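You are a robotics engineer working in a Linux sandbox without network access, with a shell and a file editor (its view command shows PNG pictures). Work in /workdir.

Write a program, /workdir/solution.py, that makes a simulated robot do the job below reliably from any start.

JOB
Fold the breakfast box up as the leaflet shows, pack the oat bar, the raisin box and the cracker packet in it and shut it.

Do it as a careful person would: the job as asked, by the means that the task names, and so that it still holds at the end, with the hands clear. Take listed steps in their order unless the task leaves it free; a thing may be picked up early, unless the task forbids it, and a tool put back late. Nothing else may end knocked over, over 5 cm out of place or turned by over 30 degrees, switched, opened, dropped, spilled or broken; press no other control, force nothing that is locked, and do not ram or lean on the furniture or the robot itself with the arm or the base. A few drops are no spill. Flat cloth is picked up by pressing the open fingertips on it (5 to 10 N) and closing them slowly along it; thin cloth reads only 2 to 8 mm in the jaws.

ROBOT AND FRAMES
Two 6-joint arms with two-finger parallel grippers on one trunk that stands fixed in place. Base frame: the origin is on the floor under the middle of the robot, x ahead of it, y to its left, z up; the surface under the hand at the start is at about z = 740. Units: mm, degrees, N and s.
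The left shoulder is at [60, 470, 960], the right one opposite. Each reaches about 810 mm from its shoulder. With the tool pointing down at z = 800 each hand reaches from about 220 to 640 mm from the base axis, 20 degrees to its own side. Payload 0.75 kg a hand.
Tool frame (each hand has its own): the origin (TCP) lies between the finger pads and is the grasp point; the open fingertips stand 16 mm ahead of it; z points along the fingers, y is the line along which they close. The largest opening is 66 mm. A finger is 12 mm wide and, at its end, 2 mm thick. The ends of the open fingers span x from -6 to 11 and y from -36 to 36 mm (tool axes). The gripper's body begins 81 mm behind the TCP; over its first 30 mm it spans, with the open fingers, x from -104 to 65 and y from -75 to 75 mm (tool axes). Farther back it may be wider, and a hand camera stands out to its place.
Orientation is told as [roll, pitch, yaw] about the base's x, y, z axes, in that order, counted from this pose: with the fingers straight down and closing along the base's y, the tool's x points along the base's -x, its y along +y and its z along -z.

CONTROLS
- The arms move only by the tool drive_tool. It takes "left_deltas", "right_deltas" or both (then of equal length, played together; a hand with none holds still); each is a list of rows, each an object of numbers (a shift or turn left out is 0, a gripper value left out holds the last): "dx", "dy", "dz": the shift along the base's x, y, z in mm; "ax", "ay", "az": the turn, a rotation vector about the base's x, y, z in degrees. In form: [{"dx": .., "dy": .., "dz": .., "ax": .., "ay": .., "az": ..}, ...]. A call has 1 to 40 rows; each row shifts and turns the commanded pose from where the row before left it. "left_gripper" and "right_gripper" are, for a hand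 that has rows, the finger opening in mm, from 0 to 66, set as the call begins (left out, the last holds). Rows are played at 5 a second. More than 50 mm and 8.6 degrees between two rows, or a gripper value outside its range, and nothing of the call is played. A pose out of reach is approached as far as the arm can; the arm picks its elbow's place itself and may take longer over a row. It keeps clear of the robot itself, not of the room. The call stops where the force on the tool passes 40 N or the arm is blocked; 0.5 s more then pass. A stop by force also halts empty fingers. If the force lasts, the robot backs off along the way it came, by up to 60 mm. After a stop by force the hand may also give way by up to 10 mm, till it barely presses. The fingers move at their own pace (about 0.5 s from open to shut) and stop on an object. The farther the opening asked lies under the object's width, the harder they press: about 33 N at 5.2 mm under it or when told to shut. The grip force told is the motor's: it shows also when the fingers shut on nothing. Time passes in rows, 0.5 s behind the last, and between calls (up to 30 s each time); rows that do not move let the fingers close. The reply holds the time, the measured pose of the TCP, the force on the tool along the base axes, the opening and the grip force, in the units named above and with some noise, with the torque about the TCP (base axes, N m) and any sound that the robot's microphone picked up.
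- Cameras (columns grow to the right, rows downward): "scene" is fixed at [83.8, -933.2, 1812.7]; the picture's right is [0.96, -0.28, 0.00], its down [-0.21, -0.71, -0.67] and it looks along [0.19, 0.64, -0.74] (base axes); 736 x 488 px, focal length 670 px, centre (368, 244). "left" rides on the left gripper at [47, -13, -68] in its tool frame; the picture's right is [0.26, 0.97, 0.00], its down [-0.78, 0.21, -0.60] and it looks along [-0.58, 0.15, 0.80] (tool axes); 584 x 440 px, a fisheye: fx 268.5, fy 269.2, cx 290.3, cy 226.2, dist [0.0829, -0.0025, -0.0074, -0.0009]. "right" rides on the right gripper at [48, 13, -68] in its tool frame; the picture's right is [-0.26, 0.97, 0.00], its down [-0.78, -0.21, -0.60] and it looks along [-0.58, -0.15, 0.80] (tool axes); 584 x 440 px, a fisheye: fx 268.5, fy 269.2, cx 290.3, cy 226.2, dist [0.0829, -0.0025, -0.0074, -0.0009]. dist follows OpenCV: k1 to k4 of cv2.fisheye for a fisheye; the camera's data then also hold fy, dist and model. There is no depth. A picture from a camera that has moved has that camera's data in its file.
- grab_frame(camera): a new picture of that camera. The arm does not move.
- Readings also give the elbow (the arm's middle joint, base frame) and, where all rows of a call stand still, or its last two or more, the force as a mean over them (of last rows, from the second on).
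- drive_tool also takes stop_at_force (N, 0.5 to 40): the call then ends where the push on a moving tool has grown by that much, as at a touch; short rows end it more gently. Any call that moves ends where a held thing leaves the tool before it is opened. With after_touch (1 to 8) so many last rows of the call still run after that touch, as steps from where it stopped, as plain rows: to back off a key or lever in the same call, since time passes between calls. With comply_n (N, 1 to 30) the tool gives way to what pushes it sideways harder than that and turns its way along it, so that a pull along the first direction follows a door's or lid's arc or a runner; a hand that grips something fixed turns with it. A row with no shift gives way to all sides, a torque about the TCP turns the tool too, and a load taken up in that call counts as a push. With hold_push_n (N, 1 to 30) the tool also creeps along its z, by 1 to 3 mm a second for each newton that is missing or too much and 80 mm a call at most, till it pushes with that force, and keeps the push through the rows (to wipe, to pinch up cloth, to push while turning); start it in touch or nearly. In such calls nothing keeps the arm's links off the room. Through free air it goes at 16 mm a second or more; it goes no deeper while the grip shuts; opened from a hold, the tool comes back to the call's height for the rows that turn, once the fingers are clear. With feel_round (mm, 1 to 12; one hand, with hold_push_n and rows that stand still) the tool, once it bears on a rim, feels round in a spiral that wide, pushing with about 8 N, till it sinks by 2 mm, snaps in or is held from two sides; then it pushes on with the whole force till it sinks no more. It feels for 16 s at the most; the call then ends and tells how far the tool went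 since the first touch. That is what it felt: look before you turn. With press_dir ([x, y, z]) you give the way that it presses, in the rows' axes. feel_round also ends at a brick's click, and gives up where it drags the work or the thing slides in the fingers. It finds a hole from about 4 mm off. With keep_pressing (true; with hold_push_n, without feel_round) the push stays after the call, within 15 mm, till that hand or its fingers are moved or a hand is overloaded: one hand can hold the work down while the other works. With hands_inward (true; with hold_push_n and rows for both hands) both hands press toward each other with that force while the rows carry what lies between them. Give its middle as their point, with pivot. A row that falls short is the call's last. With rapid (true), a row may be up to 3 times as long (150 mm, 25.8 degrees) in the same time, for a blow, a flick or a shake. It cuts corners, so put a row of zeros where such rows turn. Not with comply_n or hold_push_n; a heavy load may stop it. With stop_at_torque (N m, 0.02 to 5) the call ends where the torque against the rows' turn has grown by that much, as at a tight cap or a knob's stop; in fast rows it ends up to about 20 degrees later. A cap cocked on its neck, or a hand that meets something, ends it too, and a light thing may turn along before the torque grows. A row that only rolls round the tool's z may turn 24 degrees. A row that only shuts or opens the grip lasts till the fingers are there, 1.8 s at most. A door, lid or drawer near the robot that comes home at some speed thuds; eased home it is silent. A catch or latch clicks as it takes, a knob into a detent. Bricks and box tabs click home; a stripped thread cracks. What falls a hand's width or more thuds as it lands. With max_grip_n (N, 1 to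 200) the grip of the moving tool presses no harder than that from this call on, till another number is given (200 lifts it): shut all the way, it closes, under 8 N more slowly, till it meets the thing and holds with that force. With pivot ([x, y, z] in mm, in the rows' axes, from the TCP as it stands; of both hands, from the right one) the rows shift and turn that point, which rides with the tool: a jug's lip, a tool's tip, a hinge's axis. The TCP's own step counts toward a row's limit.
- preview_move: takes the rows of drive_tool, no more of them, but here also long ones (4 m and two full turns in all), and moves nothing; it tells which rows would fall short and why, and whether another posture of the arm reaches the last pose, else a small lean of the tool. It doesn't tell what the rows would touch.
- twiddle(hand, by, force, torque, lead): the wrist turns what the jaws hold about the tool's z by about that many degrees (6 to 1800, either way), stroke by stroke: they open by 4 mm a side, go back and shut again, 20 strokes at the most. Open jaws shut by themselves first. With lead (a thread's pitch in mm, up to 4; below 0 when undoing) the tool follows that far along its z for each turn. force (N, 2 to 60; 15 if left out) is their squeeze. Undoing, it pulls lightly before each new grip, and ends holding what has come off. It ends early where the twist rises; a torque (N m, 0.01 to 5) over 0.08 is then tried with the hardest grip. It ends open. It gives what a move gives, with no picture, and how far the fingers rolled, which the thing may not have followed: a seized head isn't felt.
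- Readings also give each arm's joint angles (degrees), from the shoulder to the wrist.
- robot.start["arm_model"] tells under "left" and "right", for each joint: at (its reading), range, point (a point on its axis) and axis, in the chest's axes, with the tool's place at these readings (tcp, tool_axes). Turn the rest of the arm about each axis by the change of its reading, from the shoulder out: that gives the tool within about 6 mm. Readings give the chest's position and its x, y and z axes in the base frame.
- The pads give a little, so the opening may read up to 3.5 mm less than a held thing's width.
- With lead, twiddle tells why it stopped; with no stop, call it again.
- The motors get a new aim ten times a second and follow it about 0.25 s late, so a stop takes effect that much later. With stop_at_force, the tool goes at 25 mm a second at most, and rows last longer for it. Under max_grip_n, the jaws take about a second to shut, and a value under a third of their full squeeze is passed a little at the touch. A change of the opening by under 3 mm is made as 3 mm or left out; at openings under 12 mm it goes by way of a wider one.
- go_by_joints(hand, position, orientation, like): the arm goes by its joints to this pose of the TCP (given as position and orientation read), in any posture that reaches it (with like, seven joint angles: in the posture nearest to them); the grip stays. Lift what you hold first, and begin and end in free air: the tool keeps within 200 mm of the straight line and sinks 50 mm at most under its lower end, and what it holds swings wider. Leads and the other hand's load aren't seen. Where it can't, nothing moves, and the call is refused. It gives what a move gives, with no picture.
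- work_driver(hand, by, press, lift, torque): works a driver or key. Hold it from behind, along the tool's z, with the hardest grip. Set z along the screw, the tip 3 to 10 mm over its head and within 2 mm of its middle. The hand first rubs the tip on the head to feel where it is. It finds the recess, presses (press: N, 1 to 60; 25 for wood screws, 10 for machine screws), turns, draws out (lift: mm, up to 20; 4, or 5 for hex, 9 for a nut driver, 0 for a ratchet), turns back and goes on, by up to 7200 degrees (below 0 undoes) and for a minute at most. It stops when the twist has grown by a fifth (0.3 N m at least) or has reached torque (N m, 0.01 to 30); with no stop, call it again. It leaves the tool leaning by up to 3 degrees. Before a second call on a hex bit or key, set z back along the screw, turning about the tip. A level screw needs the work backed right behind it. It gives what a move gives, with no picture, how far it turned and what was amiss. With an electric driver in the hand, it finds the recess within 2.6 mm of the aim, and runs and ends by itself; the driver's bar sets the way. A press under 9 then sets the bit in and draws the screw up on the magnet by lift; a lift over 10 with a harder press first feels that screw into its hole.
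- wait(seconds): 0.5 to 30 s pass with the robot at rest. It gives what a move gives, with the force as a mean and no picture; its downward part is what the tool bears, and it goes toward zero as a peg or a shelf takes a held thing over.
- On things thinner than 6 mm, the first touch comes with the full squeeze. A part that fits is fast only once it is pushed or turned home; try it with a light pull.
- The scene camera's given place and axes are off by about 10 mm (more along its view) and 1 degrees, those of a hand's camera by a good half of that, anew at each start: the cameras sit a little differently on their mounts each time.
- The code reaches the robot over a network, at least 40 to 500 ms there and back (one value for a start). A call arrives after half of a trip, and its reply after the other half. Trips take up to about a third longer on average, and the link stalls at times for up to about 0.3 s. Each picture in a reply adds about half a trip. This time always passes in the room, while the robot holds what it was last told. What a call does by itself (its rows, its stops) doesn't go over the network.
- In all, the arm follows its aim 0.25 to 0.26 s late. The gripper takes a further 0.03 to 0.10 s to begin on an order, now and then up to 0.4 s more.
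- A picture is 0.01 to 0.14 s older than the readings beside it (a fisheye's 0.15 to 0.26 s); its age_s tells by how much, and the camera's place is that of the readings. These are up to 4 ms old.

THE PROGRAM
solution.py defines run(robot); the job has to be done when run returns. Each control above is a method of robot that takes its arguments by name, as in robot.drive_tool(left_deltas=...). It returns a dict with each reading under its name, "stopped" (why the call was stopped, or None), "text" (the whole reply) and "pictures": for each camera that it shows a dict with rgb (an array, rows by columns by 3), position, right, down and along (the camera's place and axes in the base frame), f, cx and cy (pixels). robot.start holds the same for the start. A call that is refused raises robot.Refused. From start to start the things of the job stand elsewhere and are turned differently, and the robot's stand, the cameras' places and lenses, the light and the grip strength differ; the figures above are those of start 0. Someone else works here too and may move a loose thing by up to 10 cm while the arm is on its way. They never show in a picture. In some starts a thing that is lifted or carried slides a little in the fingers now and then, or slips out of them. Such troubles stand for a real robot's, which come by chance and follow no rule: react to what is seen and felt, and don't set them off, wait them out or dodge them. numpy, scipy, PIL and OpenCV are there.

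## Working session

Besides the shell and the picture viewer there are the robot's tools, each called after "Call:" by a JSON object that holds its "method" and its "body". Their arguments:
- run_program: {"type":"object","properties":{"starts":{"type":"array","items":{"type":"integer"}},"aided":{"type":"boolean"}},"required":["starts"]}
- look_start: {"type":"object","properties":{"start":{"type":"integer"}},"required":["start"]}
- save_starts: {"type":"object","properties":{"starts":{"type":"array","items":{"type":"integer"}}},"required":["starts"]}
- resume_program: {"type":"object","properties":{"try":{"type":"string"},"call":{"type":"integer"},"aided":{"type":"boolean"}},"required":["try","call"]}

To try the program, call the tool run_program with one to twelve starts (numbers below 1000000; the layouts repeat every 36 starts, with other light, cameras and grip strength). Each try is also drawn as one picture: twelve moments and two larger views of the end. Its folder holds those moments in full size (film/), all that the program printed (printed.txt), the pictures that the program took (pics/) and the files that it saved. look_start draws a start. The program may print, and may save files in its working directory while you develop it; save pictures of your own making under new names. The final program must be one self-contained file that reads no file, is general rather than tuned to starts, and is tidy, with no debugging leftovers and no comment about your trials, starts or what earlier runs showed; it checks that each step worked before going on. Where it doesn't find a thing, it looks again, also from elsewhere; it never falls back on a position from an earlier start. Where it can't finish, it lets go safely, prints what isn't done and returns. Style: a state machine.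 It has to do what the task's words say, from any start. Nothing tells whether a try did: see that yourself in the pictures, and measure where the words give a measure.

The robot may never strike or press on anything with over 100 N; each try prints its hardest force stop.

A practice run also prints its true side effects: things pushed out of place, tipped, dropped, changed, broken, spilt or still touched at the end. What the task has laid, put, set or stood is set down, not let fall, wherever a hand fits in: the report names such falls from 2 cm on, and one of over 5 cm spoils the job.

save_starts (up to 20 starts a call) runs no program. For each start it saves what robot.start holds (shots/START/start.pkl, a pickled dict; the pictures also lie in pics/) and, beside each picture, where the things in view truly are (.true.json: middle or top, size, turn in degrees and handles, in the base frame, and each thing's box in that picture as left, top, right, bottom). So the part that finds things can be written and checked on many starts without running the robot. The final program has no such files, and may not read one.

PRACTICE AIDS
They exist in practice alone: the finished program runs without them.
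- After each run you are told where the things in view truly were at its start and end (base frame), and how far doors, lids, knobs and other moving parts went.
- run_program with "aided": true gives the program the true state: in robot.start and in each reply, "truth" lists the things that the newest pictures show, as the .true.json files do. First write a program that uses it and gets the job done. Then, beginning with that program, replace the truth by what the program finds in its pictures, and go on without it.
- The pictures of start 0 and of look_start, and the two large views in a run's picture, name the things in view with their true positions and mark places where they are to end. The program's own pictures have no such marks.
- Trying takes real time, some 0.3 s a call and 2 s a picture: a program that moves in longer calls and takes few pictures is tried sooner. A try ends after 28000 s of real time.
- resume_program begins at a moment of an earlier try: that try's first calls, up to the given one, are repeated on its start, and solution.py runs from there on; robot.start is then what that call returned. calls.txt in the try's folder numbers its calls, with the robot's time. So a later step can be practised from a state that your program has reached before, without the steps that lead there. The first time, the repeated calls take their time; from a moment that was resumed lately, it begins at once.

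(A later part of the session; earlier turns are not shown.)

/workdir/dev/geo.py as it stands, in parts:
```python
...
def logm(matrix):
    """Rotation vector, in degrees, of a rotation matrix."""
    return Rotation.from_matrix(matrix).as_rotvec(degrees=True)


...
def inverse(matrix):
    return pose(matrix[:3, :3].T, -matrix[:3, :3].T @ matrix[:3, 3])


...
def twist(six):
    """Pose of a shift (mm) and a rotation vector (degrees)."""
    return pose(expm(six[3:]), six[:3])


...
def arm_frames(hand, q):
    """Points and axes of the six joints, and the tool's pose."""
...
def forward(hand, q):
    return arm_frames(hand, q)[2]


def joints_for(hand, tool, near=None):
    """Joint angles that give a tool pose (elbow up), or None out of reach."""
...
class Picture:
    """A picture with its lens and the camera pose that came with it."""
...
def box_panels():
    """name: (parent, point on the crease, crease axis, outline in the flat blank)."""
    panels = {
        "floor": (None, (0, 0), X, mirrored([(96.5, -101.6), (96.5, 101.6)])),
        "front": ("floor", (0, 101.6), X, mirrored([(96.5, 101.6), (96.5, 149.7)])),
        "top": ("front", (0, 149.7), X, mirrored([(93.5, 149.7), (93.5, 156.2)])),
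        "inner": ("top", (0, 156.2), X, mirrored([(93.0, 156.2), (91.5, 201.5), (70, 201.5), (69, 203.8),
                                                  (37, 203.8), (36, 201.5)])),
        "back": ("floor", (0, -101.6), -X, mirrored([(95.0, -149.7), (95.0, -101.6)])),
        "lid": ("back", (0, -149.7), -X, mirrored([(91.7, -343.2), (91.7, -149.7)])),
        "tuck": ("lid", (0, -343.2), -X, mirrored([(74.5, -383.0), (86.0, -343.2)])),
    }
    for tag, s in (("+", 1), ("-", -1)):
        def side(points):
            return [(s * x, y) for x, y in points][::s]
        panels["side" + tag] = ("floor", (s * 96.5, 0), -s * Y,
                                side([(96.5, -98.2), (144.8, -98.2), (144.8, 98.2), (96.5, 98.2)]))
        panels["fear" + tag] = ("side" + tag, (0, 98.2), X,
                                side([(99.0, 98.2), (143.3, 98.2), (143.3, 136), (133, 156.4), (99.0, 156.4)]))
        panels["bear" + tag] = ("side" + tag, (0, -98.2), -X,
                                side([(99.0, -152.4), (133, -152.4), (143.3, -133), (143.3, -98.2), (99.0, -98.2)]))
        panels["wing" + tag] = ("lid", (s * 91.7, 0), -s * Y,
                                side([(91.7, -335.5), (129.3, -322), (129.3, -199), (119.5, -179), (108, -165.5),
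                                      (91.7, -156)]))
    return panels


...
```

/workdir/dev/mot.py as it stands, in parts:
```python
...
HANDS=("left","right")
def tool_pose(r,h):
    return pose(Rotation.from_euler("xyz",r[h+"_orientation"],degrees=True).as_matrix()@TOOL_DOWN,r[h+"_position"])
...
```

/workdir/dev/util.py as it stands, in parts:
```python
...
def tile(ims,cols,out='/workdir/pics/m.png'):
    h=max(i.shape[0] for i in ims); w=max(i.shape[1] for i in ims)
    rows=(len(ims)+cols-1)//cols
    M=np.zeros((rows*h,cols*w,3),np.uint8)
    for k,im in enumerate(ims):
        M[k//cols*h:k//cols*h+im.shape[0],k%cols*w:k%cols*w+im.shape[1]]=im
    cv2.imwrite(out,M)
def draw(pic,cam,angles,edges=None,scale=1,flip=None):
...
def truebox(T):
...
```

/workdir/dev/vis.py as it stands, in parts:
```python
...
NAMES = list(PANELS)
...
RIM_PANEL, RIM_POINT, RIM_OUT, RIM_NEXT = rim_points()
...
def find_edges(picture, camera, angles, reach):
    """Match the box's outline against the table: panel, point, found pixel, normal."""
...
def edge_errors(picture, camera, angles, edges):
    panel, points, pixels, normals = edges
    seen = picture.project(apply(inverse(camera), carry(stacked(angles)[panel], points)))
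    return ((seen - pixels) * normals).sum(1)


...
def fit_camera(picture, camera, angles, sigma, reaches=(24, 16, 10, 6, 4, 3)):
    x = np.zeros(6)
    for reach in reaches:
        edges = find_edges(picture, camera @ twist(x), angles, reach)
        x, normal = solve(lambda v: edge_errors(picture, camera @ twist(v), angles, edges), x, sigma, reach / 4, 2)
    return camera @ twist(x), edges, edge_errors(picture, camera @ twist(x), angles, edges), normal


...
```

View /workdir/pics/m.png

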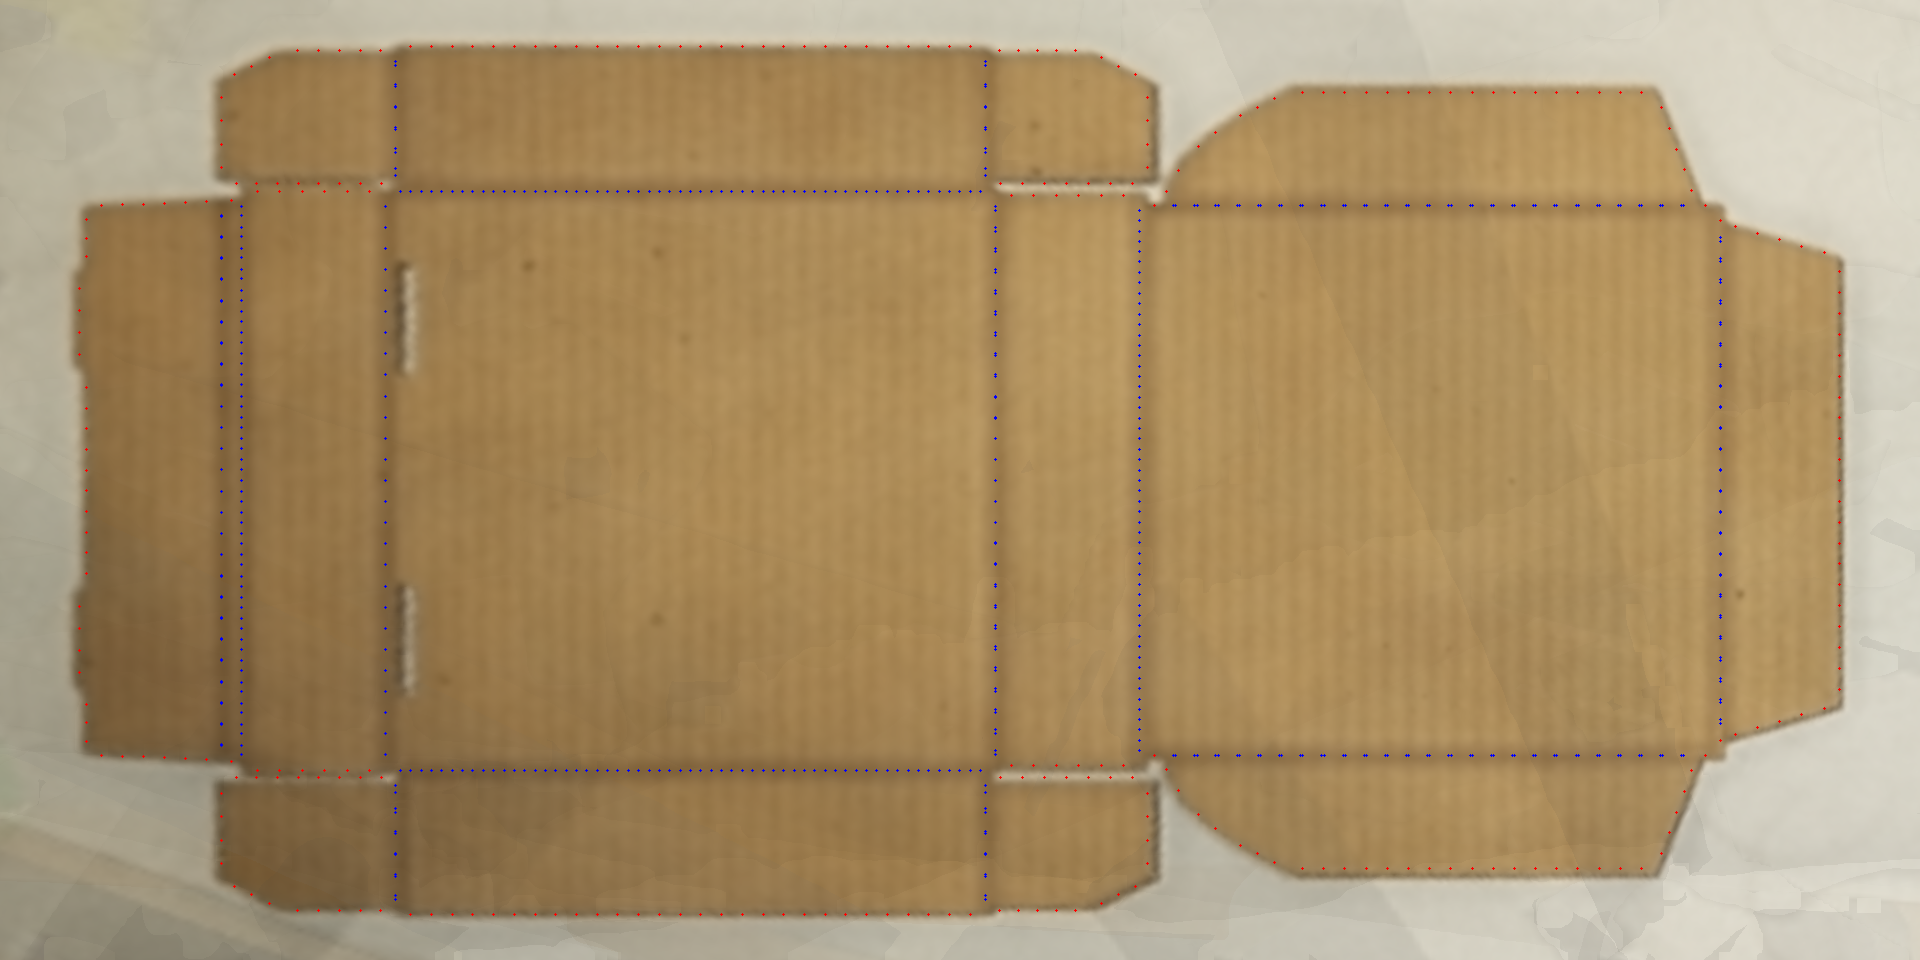

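```bash
cd /workdir/dev; sed -i 's/-152.4/-155.5/g; s/(129.3, -322), (129.3, -199), (119.5, -179), (108, -165.5),/(131.3, -322.5), (131.3, -201), (120, -180), (106, -163.5),/; s/(91.7, -156)\]/(91.7, -157.5)]/; s/(91.7, -335.5)/(91.7, -337)/' geo.py
cat > t4.py <<'EOF'
from util import *
from mot import *
D=[]
for run in ['../runs/004_start10','../runs/004_start17']:
    L=pickle.load(open(run+'/log.pkl','rb')); B=truebox({t['name']:t for t in L[0]['r']['truth']})
    ims=[]
    for k,e in enumerate(L):
        if e['kind']!='pic': continue
        h=list(e['r']['pictures'])[0]
        if h=='scene': continue
        pic=Picture(e['r']['pictures'][h]); r=L[k-1]['r']
        best=None
        C0=inverse(B)@pic.told
        for d in [(0,0,0),(4,0,0),(-4,0,0),(0,4,0),(0,-4,0)]:
            C,ed,err,N=fit_camera(pic,C0@twist(np.r_[0,0,0,d]),{},[20,20,20,5,5,5],(30,24,16,10,6,4,3))
            n=(abs(err)<1).sum()
            if best is None or n>best[0]: best=n,C,ed,err,N
        n,C,ed,err,N=best
        T=tool_pose(r,h); M=inverse(T)@pic.told; Tt=B@C@inverse(M)
        q=np.delete(r[h+'_joint angles'],2)
        print(run[-2:],h[0],n,len(err),np.median(abs(err)).round(2),'dp',Tt[:3,3]-T[:3,3],'dr',logm(Tt[:3,:3]@T[:3,:3].T),'q',q.round(),'dq',joints_for(h,Tt,q)-q)
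        D.append(dict(run=run,h=h,pic=pic,C=C,B=B,T=T,q=q,n=n,cmd=e['cmd'][h],r=r,qprev=np.delete(L[k-2 if L[k-2]['kind']=='move' else k-3]['r'][h+'_joint angles'],2)))
        ims.append(draw(pic,C,{}))
    if run[-2:]=='10': tile([cv2.resize(i,None,fx=.7,fy=.7,interpolation=cv2.INTER_AREA) for i in ims[::4]],4)
pickle.dump(D,open('cal.pkl','wb'))
EOF
python3 t4.py | head -48
```

```text
10 l 79 82 0.28 dp [ -6.  -12.7  -2.9] dr [-4.3  0.1 -1.2] q [ 65.  57.  44.  -3. 105.  46.] dq [ 0.7 -1.5  2.3  1.5 -4.7 -0.7]
10 l 59 59 0.17 dp [-6.4 -6.5 -0.4] dr [-2.6 -3.1  1.8] q [ 42.  52.  66.  40.  69. 118.] dq [ 1.  -3.   6.2  2.6 -7.1 -3. ]
10 l 125 126 0.14 dp [ -5.  -10.3   1.2] dr [-3.8 -2.   0.4] q [57. 56. 39. 23. 78. 66.] dq [ 0.9 -2.8  5.8  0.9 -7.  -1.8]
10 l 119 125 0.24 dp [ -6.2 -11.4   0.3] dr [-4.2 -1.5 -0.2] q [63. 51. 52. 12. 79. 61.] dq [ 0.9 -2.1  4.   0.9 -6.4 -0.7]
10 l 58 58 0.12 dp [ -6.  -16.8  -5.2] dr [-4.2 -0.5 -2.2] q [ 64.  53.  55. -17.  91. -24.] dq [ 1.1 -0.7  1.3  0.9 -4.9 -0.1]
10 l 124 126 0.12 dp [ -6.1 -16.7   2.3] dr [-4.2 -0.8 -1.6] q [ 64.  24. 105. -16.  43.   7.] dq [ 1.1 -0.5  0.8  0.3 -4.5  0.2]
10 l 89 91 0.16 dp [ -8.6 -12.8   0.3] dr [-3.9 -1.1 -0.3] q [62. 48. 57. 10. 79. 93.] dq [ 1.1 -1.5  2.8  1.1 -5.2 -0.4]
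10 l 79 80 0.19 dp [-1.5 -4.8 -4.1] dr [-0.6 -3.6  2. ] q [44. 42. 88. 57. 51. 52.] dq [ 1.5 -1.3  3.   2.3 -6.  -2.4]
10 l 47 48 0.15 dp [ -3.5 -12.1  -7.8] dr [-3.6 -3.4  1.5] q [ 40.  49.  61.  33.  97. -37.] dq [ 0.9 -2.2  4.8  1.3 -7.4 -2.4]
10 l 91 92 0.14 dp [ -7.7 -11.5   2. ] dr [-3.5 -1.9  0. ] q [ 56.  41.  72.  14.  58. 120.] dq [ 1.3 -1.5  3.   1.1 -5.6 -0.4]
10 l 114 122 0.13 dp [ 5.2  3.3 -6.9] dr [ 1.2 -3.4  2.2] q [ 42.  20. 124.  79.  38. -59.] dq [ 0.8 -0.4  1.8  3.8 -4.8 -3.8]
10 l 56 57 0.09 dp [ -7.4 -18.9  -1.6] dr [-3.6  1.1 -3. ] q [ 74.  54.  52. -33.  80. -40.] dq [ 0.6  0.  -0.7  1.5 -3.7 -0.9]
10 l 57 57 0.22 dp [-10.7 -12.1   3.8] dr [-3.6 -1.4 -1.4] q [ 63.  34.  90. -11.  28. 111.] dq [ 1.5 -0.8  1.9 -1.7 -4.9  2.2]
10 l 85 86 0.28 dp [-5.1 -6.2 -0.8] dr [-1.6 -3.6  1.8] q [38. 43. 75. 46. 64. 93.] dq [ 1.3 -2.5  4.9  2.  -6.5 -2.7]
10 l 74 74 0.13 dp [-10.2 -11.   -0.8] dr [-4.1 -1.1 -0.4] q [ 60.  53.  48.  11.  88. 102.] dq [ 1.1 -2.7  5.1  1.2 -6.5 -0.8]
10 l 121 123 0.19 dp [-11.2 -13.4   0.4] dr [-3.1 -0.2 -2.2] q [ 70.  62.  26. -18.  83. 123.] dq [ 1.  -2.   4.1  0.8 -5.   0.5]
10 r 52 53 0.11 dp [ 3.9 -2.7 -0.6] dr [ 1.5 -1.5  2. ] q [34. 32. 97. 46. 61.  4.] dq [-0.6  0.2 -0.1  0.4  0.2 -3.5]
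10 r 68 70 0.11 dp [-0.1 -1.   2.4] dr [-0.4 -2.3  1.1] q [ 38.  26. 115.  74.  40.  -6.] dq [ 0.4 -1.   0.6 -0.5 -1.3 -1.3]
10 r 88 88 0.14 dp [-0.5  2.1  2.3] dr [-0.3  0.3  3.1] q [ 55.  35.  76.  -6.  69. -52.] dq [ 0.1  0.2 -0.8  0.2  0.7 -3.1]
10 r 89 95 0.14 dp [-3.2  0.5  7.1] dr [-0.5 -1.3  2.3] q [ 35.  28. 102.  34.  47. -88.] dq [ 0.7 -1.2  0.1 -1.7  0.6 -0.2]
10 r 66 73 0.2 dp [ 4.1 -1.5  1.9] dr [ 1.8 -0.5  2.4] q [60. 45. 60. 23. 79. 37.] dq [-0.6 -0.6  0.7  0.3 -0.6 -3.6]
10 r 63 65 0.16 dp [ 3.5 -5.   0.2] dr [ 0.6 -2.   1.9] q [ 46.  30. 101.  51.  41.  54.] dq [-0.7 -0.5  0.9  0.4 -0.4 -3.8]
10 r 85 86 0.14 dp [ 3.5 -3.4  3.1] dr [ 0.5 -1.   2.9] q [64. 37. 70. -0. 61. 90.] dq [-0.5 -1.2  1.6 -0.  -1.3 -3.4]
10 r 48 52 0.19 dp [ 1.  -6.6 -0.5] dr [ 1.4 -2.1  2. ] q [47. 37. 84. 38. 61. 96.] dq [-0.5 -1.4  2.5  0.4 -1.7 -4.3]
10 r 43 43 0.13 dp [ 5.4 -3.9  1.4] dr [ 1.4 -0.3  2.5] q [51. 39. 81. 17. 66. 86.] dq [-0.9 -0.5  0.6  0.4 -0.4 -3.9]
10 r 71 72 0.11 dp [ 2.9 -2.6  3.6] dr [ 0.5 -1.1  2.8] q [ 54.  24. 106.  18.  36.  21.] dq [-0.6 -0.8  0.6  0.7 -0.1 -4.1]
10 r 123 127 0.17 dp [1.  0.9 0.8] dr [1.7 0.1 2.4] q [ 37.  35.  74.  17.  94. -43.] dq [-0.1  0.1 -0.4  0.4  0.3 -2.8]
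10 r 86 86 0.16 dp [ 3.9 -3.2 -0.3] dr [ 1.7 -1.7  1.7] q [42. 33. 96. 55. 62.  9.] dq [-0.7 -0.1  0.3  0.2  0.1 -3.6]
10 r 18 18 0.11 dp [-5.   7.2  0.3] dr [ 0.2 -0.8  2.2] q [ 60.  50.  58.   6.  87. -39.] dq [ 1.3  0.5 -1.2 -0.8  0.2 -0.6]
10 r 103 103 0.23 dp [ 1.9 -5.6  1.5] dr [ 0.3 -2.2  2.2] q [ 62.  27.  93.  20.  30. 110.] dq [-0.4 -1.2  2.   0.5 -1.4 -3.8]
10 r 111 112 0.17 dp [ 4.2 -3.2  2. ] dr [ 1.1 -0.4  2.8] q [57. 38. 70.  8. 76. 82.] dq [-0.6 -0.8  1.1  0.1 -0.9 -3.5]
10 r 107 110 0.15 dp [ 2.5 -6.1 -2.1] dr [ 0.5 -2.4  1.3] q [ 36.  25. 113.  80.  49.  21.] dq [-0.9 -0.1  0.9  0.4  0.2 -4. ]
17 l 31 31 0.19 dp [ 12.2  -0.1 -10.6] dr [ 0.9 -0.9 -2.8] q [62. 48. 59. -4. 97. 43.] dq [-0.3  2.3 -2.3 -2.5 -0.  -2.6]
17 l 66 67 0.2 dp [ -6.4   6.8 -15.3] dr [ 0.8 -2.4 -2.4] q [ 38.  50.  71.  40.  70. 114.] dq [ 0.5 -0.4  3.1 -1.6 -3.  -3.2]
17 l 139 140 0.19 dp [  9.5  -0.9 -15.7] dr [ 0.6 -1.6 -2.5] q [53. 49. 53. 24. 74. 60.] dq [-0.2  3.1 -3.3 -1.6  0.6 -2.3]
17 l 119 136 0.19 dp [ 12.1  -0.9 -12.9] dr [ 0.7 -1.2 -2.8] q [59. 45. 64. 12. 74. 56.] dq [-0.5  2.9 -3.1 -1.7  0.8 -2.6]
17 l 48 48 0.15 dp [  5.9 -10.2 -10.3] dr [ 2.5 -0.7 -2.8] q [ 60.  46.  67. -18.  84. -26.] dq [ 0.9  4.3 -5.6 -2.2  2.6 -2. ]
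17 l 148 152 0.14 dp [  7.4 -14.6  -5.6] dr [ 2.2 -0.8 -3.6] q [ 59.  20. 112. -16.  39.   3.] dq [ 0.8  3.3 -4.3 -1.3  2.1 -2.6]
17 l 82 82 0.12 dp [ 10.    5.2 -11.9] dr [ 0.4 -1.6 -2.9] q [59. 42. 68. 11. 74. 88.] dq [-0.5  0.9  0.4 -1.9 -1.4 -2.9]
17 l 44 53 0.56 dp [  7.6   0.3 -20.5] dr [ 0.6 -0.  -2.4] q [39. 39. 91. 57. 53. 47.] dq [-0.7  4.2 -3.7 -1.5  1.6 -1.4]
17 l 48 48 0.1 dp [  7.9  -7.  -12.6] dr [ 1.6 -0.7 -2.3] q [ 58.  60.  39.  -2. 106.   5.] dq [  0.5   7.1 -11.4  -2.2   5.2  -1.9]
17 l 134 147 0.2 dp [ -1.3 -11.5 -11.9] dr [ 1.4 -0.7 -3. ] q [ 36.  47.  65.  31.  97. -42.] dq [ 1.9  3.4 -4.6 -1.7  1.6  0.5]
17 l 87 89 0.19 dp [  3.6   7.7 -13.2] dr [ 0.6 -2.4 -3. ] q [ 52.  37.  79.  16.  56. 114.] dq [-0.2  0.1  2.3 -1.6 -2.9 -3.2]
17 l 111 113 0.15 dp [ 9.1 -7.5 -4.1] dr [ 1.5 -1.4 -4.1] q [ 64.  19. 120. -28.  11.  79.] dq [ -1.1   2.   -2.5   7.    0.3 -12.3]
17 l 60 60 0.14 dp [  3.  -13.3  -9.5] dr [ 2.9 -1.5 -2.6] q [ 71.  46.  68. -35.  72. -38.] dq [ 0.9  4.5 -5.7 -2.   2.5 -2.7]
17 l 83 83 0.08 dp [ 9.1  1.2 -8.4] dr [ 0.9 -2.1 -3.9] q [ 59.  30.  98.  -6.  25. 104.] dq [-1.   1.3 -0.2  0.2 -1.7 -5.4]
17 l 79 82 0.11 dp [ 9.4  7.8 -5.8] dr [ 0.6 -1.9 -3. ] q [ 69.  53.  48.  -8.  88. 125.] dq [-0.3 -1.4  3.9 -2.5 -3.1 -2.3]
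17 l 88 99 0.21 dp [ -3.9   2.1 -14.8] dr [ 0.9 -3.4 -2.2] q [33. 41. 78. 46. 66. 89.] dq [ 0.8 -0.2  2.3 -1.5 -3.2 -3.3]
```

View /workdir/pics/m.png

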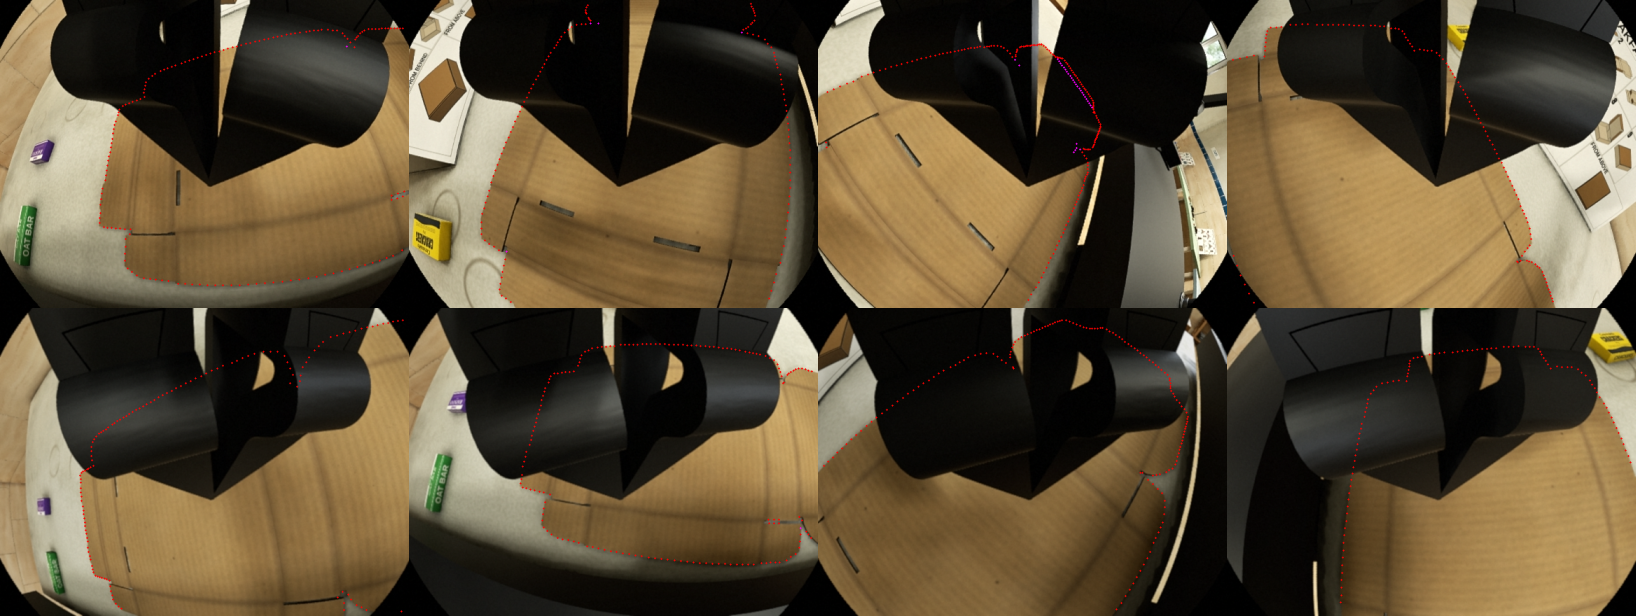

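```bash
cd /workdir/dev; cat > t5.py <<'EOF'
from util import *
from scipy.optimize import least_squares
D=pickle.load(open('cal.pkl','rb'))
def grav(h,q):
    P,A,T=arm_frames(h,q); tau=np.zeros(6)
    masses=[(2,(P[1]+P[2])/2,0.8),(3,(P[2]+P[3])/2,0.9),(6,P[3]+T[:3,2]*90-T[:3,0]*12,0.9)]
    for n,c,m in masses:
        for j in range(n): tau[j]+=A[j]@np.cross(c-P[j],[0,0,-9.81*m])/1000
    return tau
for run in sorted({d['run'] for d in D}):
  for h in ['left','right']:
    S=[d for d in D if d['run']==run and d['h']==h and d['n']>40]
    for d in S:
        d['M']=inverse(d['T'])@d['pic'].told; d['ed']=find_edges(d['pic'],d['C'],{},3); d['g']=grav(h,d['q'])
        ok=abs(edge_errors(d['pic'],d['C'],{},d['ed']))<1; d['ed']=tuple(a[ok] for a in d['ed'])
    for mode in ['off','off+sag','off+sag+lash','off+sag+gsign']:
        def tool(x,d):
            q=d['q']+x[:6]
            if 'sag' in mode: q=q+np.r_[0,x[12:17]]*d['g']
            if 'lash' in mode: q=q+x[17:23]*np.sign(d['q']-d['qprev'])
            if 'gsign' in mode: q=q+x[17:23]*np.tanh(d['g']/0.05)
            return d['T']@inverse(forward(h,d['q']))@forward(h,q)
        def cam(x,d): return inverse(d['B']@twist(np.r_[x[23:25],0,0,0,x[25]]))@tool(x,d)@d['M']@twist(x[6:12])
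        sig=np.r_[[3]*6,[6]*3,[1]*3,[2]*5,[1]*6,.5,.5,.2]
        f=lambda x: np.concatenate([edge_errors(d['pic'],cam(x,d),{},d['ed']) for d in S]+[x/sig])
        x=least_squares(f,np.zeros(26)).x
        e=np.array([(cam(x,d)@inverse(d['M']@twist(x[6:12])))[:3,3]-(d['C']@inverse(d['M']@twist(x[6:12])))[:3,3] for d in S])
        np.set_printoptions(precision=2)
        print(run[-2:],h,mode,'rms px %.2f'%np.sqrt(np.mean(f(x)**2)),'tcp',np.sqrt((e**2).mean(0)),'off',x[:6],'mount',x[6:12],'sag',x[12:17],'lash',x[17:23])
EOF
python3 t5.py
```

```text
10 left off rms px 0.68 tcp [1.25 1.53 0.78] off [ 1.2  -0.16 -0.04  0.86 -4.05 -0.88] mount [ 4.48  0.8   3.59 -0.27 -0.3   0.62] sag [ 0.  0.  0. -0.  0.] lash [-0.  0.  0. -0. -0.  0.]
10 left off+sag rms px 0.61 tcp [1.12 1.55 0.75] off [ 1.18  0.13 -0.42  0.89 -4.08 -1.33] mount [ 3.97  0.61  3.62 -0.29  0.02  0.28] sag [-0.04  0.13  0.22 -0.43 -1.9 ] lash [-0. -0.  0.  0. -0.  0.]
10 left off+sag+lash rms px 0.61 tcp [1.13 1.55 0.76] off [ 1.18  0.19 -0.45  0.89 -4.08 -1.34] mount [ 4.    0.63  3.55 -0.29  0.02  0.27] sag [-0.04  0.13  0.19 -0.43 -2.02] lash [-0.    0.   -0.   -0.01 -0.   -0.  ]
10 left off+sag+gsign rms px 0.61 tcp [1.12 1.56 0.75] off [ 1.17  0.08 -0.33  0.9  -4.09 -1.36] mount [ 3.99  0.61  3.7  -0.28  0.03  0.25] sag [-0.03  0.12  0.19 -0.57 -0.83] lash [ 0.    0.01 -0.04  0.01  0.03 -0.07]
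10 right off rms px 0.42 tcp [1.28 1.11 1.15] off [-0.04 -0.71  0.83 -0.2  -0.61 -2.6 ] mount [0.34 3.48 1.8  0.22 0.47 0.07] sag [-0.  0. -0.  0. -0.] lash [-0. -0.  0.  0. -0.  0.]
10 right off+sag rms px 0.39 tcp [1.2  1.19 1.12] off [-0.06 -0.83  1.15 -0.17 -0.53 -2.64] mount [0.53 3.77 1.53 0.24 0.45 0.05] sag [ 0.03 -0.14 -0.11  0.02  1.32] lash [ 0. -0.  0. -0.  0.  0.]
10 right off+sag+lash rms px 0.39 tcp [1.19 1.18 1.1 ] off [-0.07 -0.8   1.16 -0.17 -0.51 -2.62] mount [0.49 3.74 1.62 0.24 0.47 0.03] sag [ 0.03 -0.14 -0.1   0.05  1.59] lash [-0.    0.01  0.02 -0.01  0.01  0.01]
10 right off+sag+gsign rms px 0.39 tcp [1.2  1.19 1.12] off [-0.07 -0.81  1.14 -0.16 -0.52 -2.61] mount [0.5  3.71 1.65 0.23 0.47 0.01] sag [ 0.04 -0.17 -0.08 -0.06 -0.78] lash [-0.   -0.09  0.13 -0.    0.03  0.14]
17 left off rms px 0.77 tcp [1.98 1.45 1.19] off [ 0.56  0.38  0.12 -2.3  -0.12 -1.04] mount [-0.94  6.46 10.47  0.85 -0.74  0.33] sag [ 0.  0.  0. -0. -0.] lash [ 0. -0. -0.  0.  0. -0.]
17 left off+sag rms px 0.72 tcp [1.94 1.61 1.2 ] off [ 0.6   1.05 -0.31 -2.37  0.01 -0.65] mount [-0.64  7.28  9.4   0.84 -0.97  0.59] sag [-0.02 -0.05 -0.59 -0.    0.33] lash [-0.  0.  0.  0. -0. -0.]
17 left off+sag+lash rms px 0.67 tcp [1.95 1.61 1.23] off [ 0.58  0.59  0.74 -2.33 -0.03 -0.62] mount [-0.71  7.09  9.84  0.82 -0.98  0.65] sag [ 0.01 -0.28 -0.56  0.04  0.65] lash [ 0.02 -0.03 -0.03 -0.    0.06  0.05]
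17 left off+sag+gsign rms px 0.71 tcp [1.95 1.62 1.2 ] off [ 0.58  0.94 -0.12 -2.35  0.01 -0.84] mount [-0.64  7.23  9.29  0.8  -0.9   0.49] sag [-0.02 -0.09 -0.33 -0.35  0.2 ] lash [-0.    0.1  -0.01 -0.07  0.07  0.01]
17 right off rms px 0.65 tcp [1.86 0.91 0.69] off [-2.58 -0.78  0.36  7.31  0.37  1.41] mount [-5.94 -7.95  1.2  -0.4   0.69 -0.13] sag [-0. -0.  0.  0. -0.] lash [-0.  0.  0. -0.  0. -0.]
17 right off+sag rms px 0.60 tcp [2.07 0.88 0.66] off [-2.62 -0.91  0.8   7.4   0.42  1.29] mount [-5.71 -7.97  0.52 -0.47  0.56  0.03] sag [ 0.03 -0.14  0.01 -0.21 -2.95] lash [-0. -0. -0. -0.  0.  0.]
17 right off+sag+lash rms px 0.58 tcp [2.06 0.89 0.64] off [-2.61 -1.    0.98  7.39  0.28  1.24] mount [-5.72 -7.57 -0.31 -0.46  0.56 -0.01] sag [ 0.04 -0.16 -0.2  -0.31 -2.67] lash [ 0.   -0.15 -0.26 -0.01 -0.19  0.04]
17 right off+sag+gsign rms px 0.60 tcp [2.1  0.87 0.67] off [-2.63 -0.83  0.72  7.41  0.42  1.31] mount [-5.75 -8.01  0.52 -0.47  0.55  0.03] sag [ 0.03 -0.14  0.1  -0.27  0.12] lash [ 0.   -0.09  0.08 -0.02  0.01 -0.23]
```

```bash
cd /workdir/dev; cat > t6.py <<'EOF'
from util import *
from scipy.optimize import least_squares
D=pickle.load(open('cal.pkl','rb'))
np.set_printoptions(precision=2)
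def grav(h,q):
    P,A,T=arm_frames(h,q); tau=np.zeros(6)
    masses=[(2,(P[1]+P[2])/2,0.8),(3,(P[2]+P[3])/2,0.9),(6,P[3]+T[:3,2]*90-T[:3,0]*12,0.9)]
    for n,c,m in masses:
        for j in range(n): tau[j]+=A[j]@np.cross(c-P[j],[0,0,-9.81*m])/1000
    return tau
import collections
RES=collections.defaultdict(list)
for run in sorted({d['run'] for d in D}):
  for h in ['left','right']:
    S=[d for d in D if d['run']==run and d['h']==h and d['n']>40]
    for d in S:
        d['M']=inverse(d['T'])@d['pic'].told; d['ed']=find_edges(d['pic'],d['C'],{},3); d['g']=grav(h,d['q'])
        ok=abs(edge_errors(d['pic'],d['C'],{},d['ed']))<1; d['ed']=tuple(a[ok] for a in d['ed'])
        d['f0']=d['pic'].focal.copy(); d['c0']=d['pic'].centre.copy(); d['k0']=np.array(d['pic'].dist)
    print('M spread',np.std([d['M'][:3,3] for d in S],0),S[0]['M'][:3,3],S[0]['f0'],S[0]['c0'])
    for mode in ['lens','base','lens+base+sag']:
        def tool(x,d):
            q=d['q']+x[:6]
            if 'sag' in mode: q=q+np.r_[0,x[12:17]]*d['g']
            return d['T']@inverse(forward(h,d['q']))@forward(h,q)
        def cam(x,d):
            if 'lens' in mode:
                d['pic'].focal=d['f0']*(1+x[17]/100); d['pic'].centre=d['c0']+x[18:20]; d['pic'].dist=d['k0']+[x[20]/100,0,0,0]
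            else: d['pic'].focal=d['f0']; d['pic'].centre=d['c0']; d['pic'].dist=d['k0']
            return inverse(d['B']@twist(x[21:27]))@tool(x,d)@d['M']@twist(x[6:12])
        sig=np.r_[[3]*6,[6]*3,[1]*3,[2]*5,2,5,5,2,[10,10,10,2,2,2] if 'base' in mode else [.5,.5,.01,.01,.01,.2]]
        f=lambda x: np.concatenate([edge_errors(d['pic'],cam(x,d),{},d['ed']) for d in S]+[x/sig])
        x=least_squares(f,np.zeros(27)).x
        print(run[-2:],h,mode,'rms px %.2f'%np.sqrt(np.mean(f(x)**2)),'off',x[:6],'mount',x[6:12],'sag',x[12:17],'lens',x[17:21],'base',x[21:])
    print(np.array([np.sqrt(np.mean(edge_errors(d['pic'],cam(x,d),{},d['ed'])**2)) for d in S]))
    for d in S:
        e=edge_errors(d['pic'],cam(x,d),{},d['ed']); 
        for p,pt,ee in zip(d['ed'][0],d['ed'][1],e):
            k=np.argmin(np.linalg.norm(RIM_POINT[:,:2]-pt[:2],axis=1)+100*(RIM_PANEL!=p))
            RES[NAMES[p].rstrip('+-'),abs(RIM_OUT[k,0]).round(2),RIM_OUT[k,1].round(2),int(pt[2])].append(-ee*np.linalg.norm(cam(x,d)[:3,3]-pt)/290)
for k in sorted(RES):
    if len(RES[k])>25: print(k[0],np.array(k[1:]),len(RES[k]),np.mean(RES[k]).round(2),end=' | ')
EOF
python3 t6.py
```

```text
M spread [0.71 0.47 0.27] [ 47.85 -11.22 -68.8 ] [268.5 269.2] [290.3 226.2]
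10 left lens rms px 0.65 off [ 1.19 -0.12 -0.05  0.87 -4.03 -1.07] mount [ 3.56  0.6   3.79  0.02 -0.59  0.48] sag [-0.  0.  0. -0. -0.] lens [-0.43 -2.68 -1.52  0.41] base [ 3.47 -3.49  0.    0.01 -0.02 -1.43]
10 left base rms px 0.48 off [ 1.32 -0.57 -0.24  0.68 -4.01 -1.26] mount [ 4.39  0.09  4.08 -0.29 -0.14  0.46] sag [-0.  0. -0. -0.  0.] lens [ 0.  0. -0.  0.] base [ 4.18 -6.48  4.3  -0.29 -0.77 -1.73]
10 left lens+base+sag rms px 0.41 off [ 1.11  0.33 -0.87  0.69 -4.09 -1.78] mount [ 3.31 -0.22  4.52 -0.07 -0.05  0.05] sag [-0.05  0.16  0.25 -0.12 -1.56] lens [-0.49 -1.71 -1.12  0.38] base [ 5.15 -4.42 -0.02  0.01 -0.56 -1.54]
[0.53 0.65 0.39 0.56 0.32 0.26 0.33 0.41 0.39 0.35 0.29 0.35 0.45 0.38 0.23 0.49]
M spread [0.93 0.54 0.45] [ 47.24  11.41 -68.32] [268.5 269.2] [290.3 226.2]
10 right lens rms px 0.41 off [-0.05 -0.71  0.87 -0.19 -0.65 -2.68] mount [0.59 3.51 2.59 0.4  0.45 0.15] sag [-0.  0.  0. -0.  0.] lens [-0.53  0.29 -0.72  0.3 ] base [ 0.19  0.63  0.   -0.01 -0.   -0.14]
10 right base rms px 0.39 off [ 0.26 -0.09  0.55 -0.24 -0.64 -2.69] mount [0.73 3.72 1.41 0.23 0.36 0.1 ] sag [ 0.  0.  0. -0.  0.] lens [-0.  0.  0.  0.] base [-2.14  1.69 -3.71 -0.35  0.09  0.2 ]
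10 right lens+base+sag rms px 0.37 off [ 0.25  0.16  0.48 -0.24 -0.6  -2.78] mount [1.22 4.53 1.49 0.18 0.5  0.1 ] sag [-0.01 -0.04 -0.21 -0.03  1.74] lens [-0.24  1.14  0.78  0.13] base [-1.61  2.38 -3.62 -0.31  0.11  0.22]
[0.36 0.36 0.34 0.63 0.37 0.3  0.25 0.4  0.31 0.26 0.41 0.32 0.37 0.28 0.32]
M spread [0.38 0.6  0.24] [ 47.4  -11.41 -68.54] [268.5 269.2] [290.3 226.2]
17 left lens rms px 0.75 off [ 0.55  0.29  0.21 -2.27 -0.19 -1.23] mount [-1.3   6.63 10.21  0.84 -0.74  0.18] sag [-0.  0.  0. -0.  0.] lens [ 0.02 -0.78  0.42  0.36] base [-0.91  3.37 -0.   -0.03  0.02 -0.05]
17 left base rms px 0.64 off [-0.41  0.1   0.39 -2.12 -0.31 -1.54] mount [-1.22  5.95 11.62  0.87 -0.43 -0.14] sag [-0. -0. -0.  0. -0.] lens [ 0. -0. -0. -0.] base [ 7.31  6.27  0.08 -0.32  0.31  1.03]
17 left lens+base+sag rms px 0.55 off [-0.3   0.89  0.1  -2.15 -0.2  -1.38] mount [-1.54  5.45 11.    1.29 -0.78 -0.03] sag [-0.04 -0.15 -0.7  -0.13 -0.11] lens [ 0.02 -1.78 -3.17  0.08] base [ 7.72  2.59  1.05 -0.63  0.24  0.92]
[0.59 0.44 0.45 0.41 0.44 0.3  1.31 0.51 0.53 0.38 0.47 0.41 0.43 0.32 1.03]
M spread [0.43 0.72 0.27] [ 46.56  11.83 -67.54] [268.5 269.2] [290.3 226.2]
17 right lens rms px 0.63 off [-2.58 -0.75  0.37  7.3   0.34  1.28] mount [-5.69 -7.89  1.8  -0.17  0.48 -0.03] sag [ 0. -0.  0. -0.  0.] lens [-0.59 -0.47 -0.98  0.41] base [ 4.46  4.65 -0.   -0.03 -0.   -0.54]
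17 right base rms px 0.43 off [-1.71  0.45 -0.27  7.18  0.3   0.67] mount [-4.55 -7.69  0.66 -0.43  0.13  0.3 ] sag [ 0. -0. -0. -0. -0.] lens [-0.  0.  0. -0.] base [-0.92 10.59 -8.22 -0.63  0.42  0.43]
17 right lens+base+sag rms px 0.41 off [-1.82  1.73 -1.04  7.13  0.2   0.51] mount [-4.17 -7.07  0.02 -0.51  0.15  0.45] sag [-0.05  0.12  0.06 -0.02 -1.51] lens [-0.13  0.88  0.87  0.25] base [ -0.58   8.75 -14.33  -0.9    0.75   0.32]
[0.45 0.39 0.44 0.37 0.35 0.46 0.39 0.35 0.57 0.52 0.43 0.33 0.4  0.44 0.32 0.28]
bear [ 0. -1.  3.] 214 0.27 | bear [ 0.91 -0.42  3.  ] 168 0.17 | bear [1. 0. 0.] 34 -0.65 | bear [1. 0. 3.] 240 -0.49 | fear [0. 1. 3.] 239 0.13 | fear [0.89 0.45 3.  ] 133 0.01 | fear [1. 0. 3.] 275 -0.26 | inner [0. 1. 3.] 715 -0.01 | inner [1.   0.03 3.  ] 387 0.13 | lid [1. 0. 3.] 38 0.48 | side [1. 0. 3.] 1940 -0.04 | top [1. 0. 3.] 49 0.19 | tuck [ 0. -1.  3.] 159 -0.01 | tuck [ 0.96 -0.28  3.  ] 71 0.13 | wing [ 0.34 -0.94  3.  ] 100 -0.22 | wing [0.39 0.92 0.  ] 31 0.11 | wing [0.76 0.65 0.  ] 75 0.23 | wing [0.76 0.65 3.  ] 67 0.45 | wing [0.88 0.47 0.  ] 29 -0.4 | wing [0.88 0.47 3.  ] 98 -0.04 | wing [1. 0. 3.] 348 0.08 | 
```

```bash
cd /workdir/dev; cat > t7.py <<'EOF'
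from util import *
D=pickle.load(open('cal.pkl','rb'))
np.set_printoptions(precision=2)
for run in sorted({d['run'] for d in D}):
  for h in ['left','right']:
    S=[d for d in D if d['run']==run and d['h']==h]
    E=np.array([joints_for(h,d['cmd'],d['q'])-d['q'] for d in S])
    sg=np.array([np.sign(d['q']-d['qprev']) for d in S])
    o=[]
    for j in range(6):
        A=np.c_[np.ones(len(S)),sg[:,j]]; c=np.linalg.lstsq(A,E[:,j],rcond=None)[0]; o.append([*c,np.std(E[:,j]-A@c)])
    o=np.array(o); print(run[-2:],h,'bias',o[:,0],'fric',o[:,1],'res',o[:,2],'pos err',np.std([d['cmd'][:3,3]-d['T'][:3,3] for d in S],0))
    # torque vs error
    tau=[]
    for d in S:
        P,A,T=arm_frames(h,d['q']); F=np.array(d['r'][h+'_mean force']);M=np.array(d['r'][h+'_ft_torque'])
        tau.append([A[j]@(np.cross(T[:3,3]-P[j],F)/1000+M) for j in range(6)])
    tau=np.array(tau)
    o=np.array([[*(c:=np.polyfit(E[:,j],tau[:,j],1)),np.std(tau[:,j]-np.polyval(c,E[:,j]))] for j in range(6)]); print('   k',o[:,0],'t0',o[:,1],'res',o[:,2])
EOF
python3 t7.py; python3 - <<'EOF'
import cv2,numpy as np
ims=[]
for f in ['runs/004_start10/pics/000_left.png','shots/3/pics/000_right.png']:
    im=cv2.imread('/workdir/'+f)[::-1,::-1]
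    ims.append(cv2.resize(((im/255.)**0.4*255).astype(np.uint8),None,fx=1.5,fy=1.5))
cv2.imwrite('/workdir/pics/m.png',np.hstack(ims))
EOF
```

```text
10 left bias [-0.22 -0.64 -0.3   0.49 -0.22 -0.22] fric [0.06 0.46 0.26 0.28 0.44 0.02] res [0.3  0.75 1.09 1.   0.87 0.79] pos err [1.08 0.95 5.65]
   k [-0.06  0.32 -0.52 -0.07 -0.19 -0.  ] t0 [-0.06  0.93  0.28  0.03  0.29 -0.  ] res [0.92 0.46 2.68 0.2  2.31 0.05]
10 right bias [-0.11  0.08 -0.3  -0.   -0.3  -0.72] fric [ 0.13  0.47  0.19  0.39 -0.33 -0.38] res [0.39 0.69 1.05 1.17 1.35 0.99] pos err [1.14 1.   4.23]
   k [ 0.43 -0.2  -0.6   0.03 -0.12  0.01] t0 [-0.15  0.66  0.11  0.07  0.21 -0.01] res [0.68 0.63 2.29 0.22 1.66 0.05]
17 left bias [-0.08 -0.48 -0.54  0.69 -0.03 -0.46] fric [0.05 0.24 0.61 0.21 0.34 0.16] res [0.24 0.81 0.49 1.08 0.58 1.1 ] pos err [1.24 1.25 5.45]
   k [-0.13  0.02 -2.13 -0.03  0.3  -0.  ] t0 [-0.25  0.45 -1.03  0.06 -0.14  0.02] res [0.71 0.67 2.15 0.17 2.01 0.05]
17 right bias [ 0.09  0.31 -0.87  0.03 -0.28 -0.46] fric [ 0.03  0.63  0.35  0.32  0.05 -0.41] res [0.4  0.8  1.45 1.11 1.37 0.89] pos err [1.18 1.35 5.04]
   k [ 0.08  0.16 -0.6   0.02  0.2  -0.01] t0 [-0.27  0.77 -0.46  0.09  0.18 -0.02] res [0.86 0.51 2.36 0.09 1.99 0.04]
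```

View /workdir/pics/m.png

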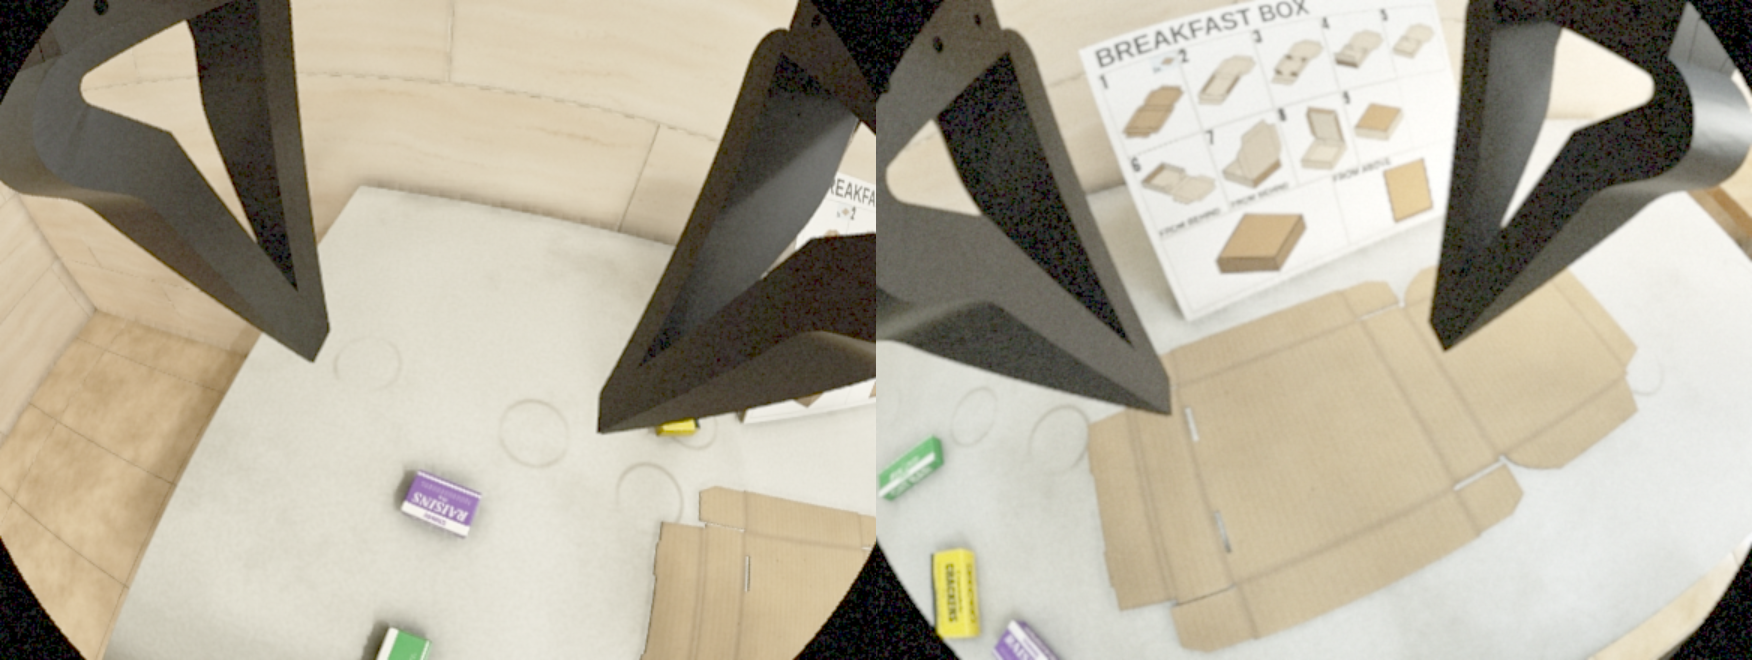

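```bash
cd /workdir/dev; cat > t8.py <<'EOF'
from util import *
from mot import *
L=pickle.load(open('../runs/004_start10/log.pkl','rb'))
L=[e for e in L if e['kind']!='pic']
for h in HANDS:
  for a,b in list(zip(L,L[1:])):
    d=b['cmd'][h][:3,3]-a['cmd'][h][:3,3]
    if np.linalg.norm(d)>1 and (h=='right'):
        T=tool_pose(b['r'],h); print(h[0],d.round(),T[:3,3]-b['cmd'][h][:3,3],logm(T[:3,:3]@b['cmd'][h][:3,:3].T),b['r'][h+'_mean force'] if h+'_mean force' in b['r'] else '', round(b['r']['time_s']-a['r']['time_s'],1))
EOF
python3 t8.py
```

```text
r [  13. -412.   55.] [2.9 2.6 6.1] [0.6 0.1 0.1] [6.74, 1.06, 1.52] 3.3
r [  57.  316. -169.] [-4.2 -2.   4.7] [ 0.2  0.5 -0.8] [-6.0, -4.37, 1.69] 3.2
r [-27.  16.   0.] [-1.9 -1.4 -3.1] [-0.1  0.7 -0.9] [6.5, 4.79, -4.84] 2.1
r [36. 33. 40.] [-2.5 -2.6 -0.2] [-0.8  2.5 -0.1] [-1.42, -1.88, 0.05] 5.0
r [ 18. -76. -42.] [-2.7 -1.5 -4.2] [-0.6  2.7  0.6] [8.07, 5.94, -3.95] 2.4
r [-122.  176.   40.] [-2.7 -3.6  1.6] [ 0.1  0.  -0.3] [-6.34, -10.83, 0.41] 4.1
r [ 64. -79. -33.] [-4.1 -2.3 -6.3] [-1.3  0.1 -0.4] [6.97, 6.77, -4.52] 3.2
r [-16.  74.  45.] [-3.7 -2.3  0.7] [-0.  -0.4 -0.1] [-4.63, -9.86, -0.1] 2.6
r [ 15. -63. -48.] [-0.3 -0.   5.5] [-0.8 -1.2 -0.2] [1.64, 0.83, 3.09] 3.1
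r [ -5. -27. -20.] [-1.4 -2.8  4.1] [-0.4 -0.7 -0.8] [-4.89, -6.12, 1.36] 2.6
r [-14. -14.  21.] [-2.5 -1.8 -3.7] [-0.3  0.8 -0.2] [5.73, 7.81, -3.9] 3.5
r [ 63. -92.  58.] [-2.7 -0.1  5.1] [ 0.   2.  -1.1] [-8.48, -6.27, -0.12] 3.2
r [-70. 112. -38.] [-1.8 -2.  -3.9] [-0.3  0.6 -0.6] [7.94, 6.74, -4.73] 3.6
r [ -5.  33. -32.] [-1.4 -2.6  3.7] [-0.9  1.8 -0.7] [-6.36, -11.38, 1.37] 4.2
r [-1. 53. 66.] [-0.5 -1.6 -7.8] [-1.9 -0.2 -0.5] [5.85, 9.87, -2.92] 5.8
r [ 22. -64. -25.] [-3.8 -1.2  4.3] [-0.3 -0.7 -0.5] [-6.56, -9.4, 0.26] 3.0
r [ 25. -54.   5.] [-2.3 -0.  -0.8] [-1.3  0.4 -1.4] [5.91, 5.07, -4.58] 3.1
r [ 0.  0. 81.] [-4.2 -0.9 -5.6] [-1.5  1.  -1.3]  1.8
r [ -39. -344.   50.] [0.8 2.5 9.1] [ 1.2  0.2 -0.2]  2.8
```

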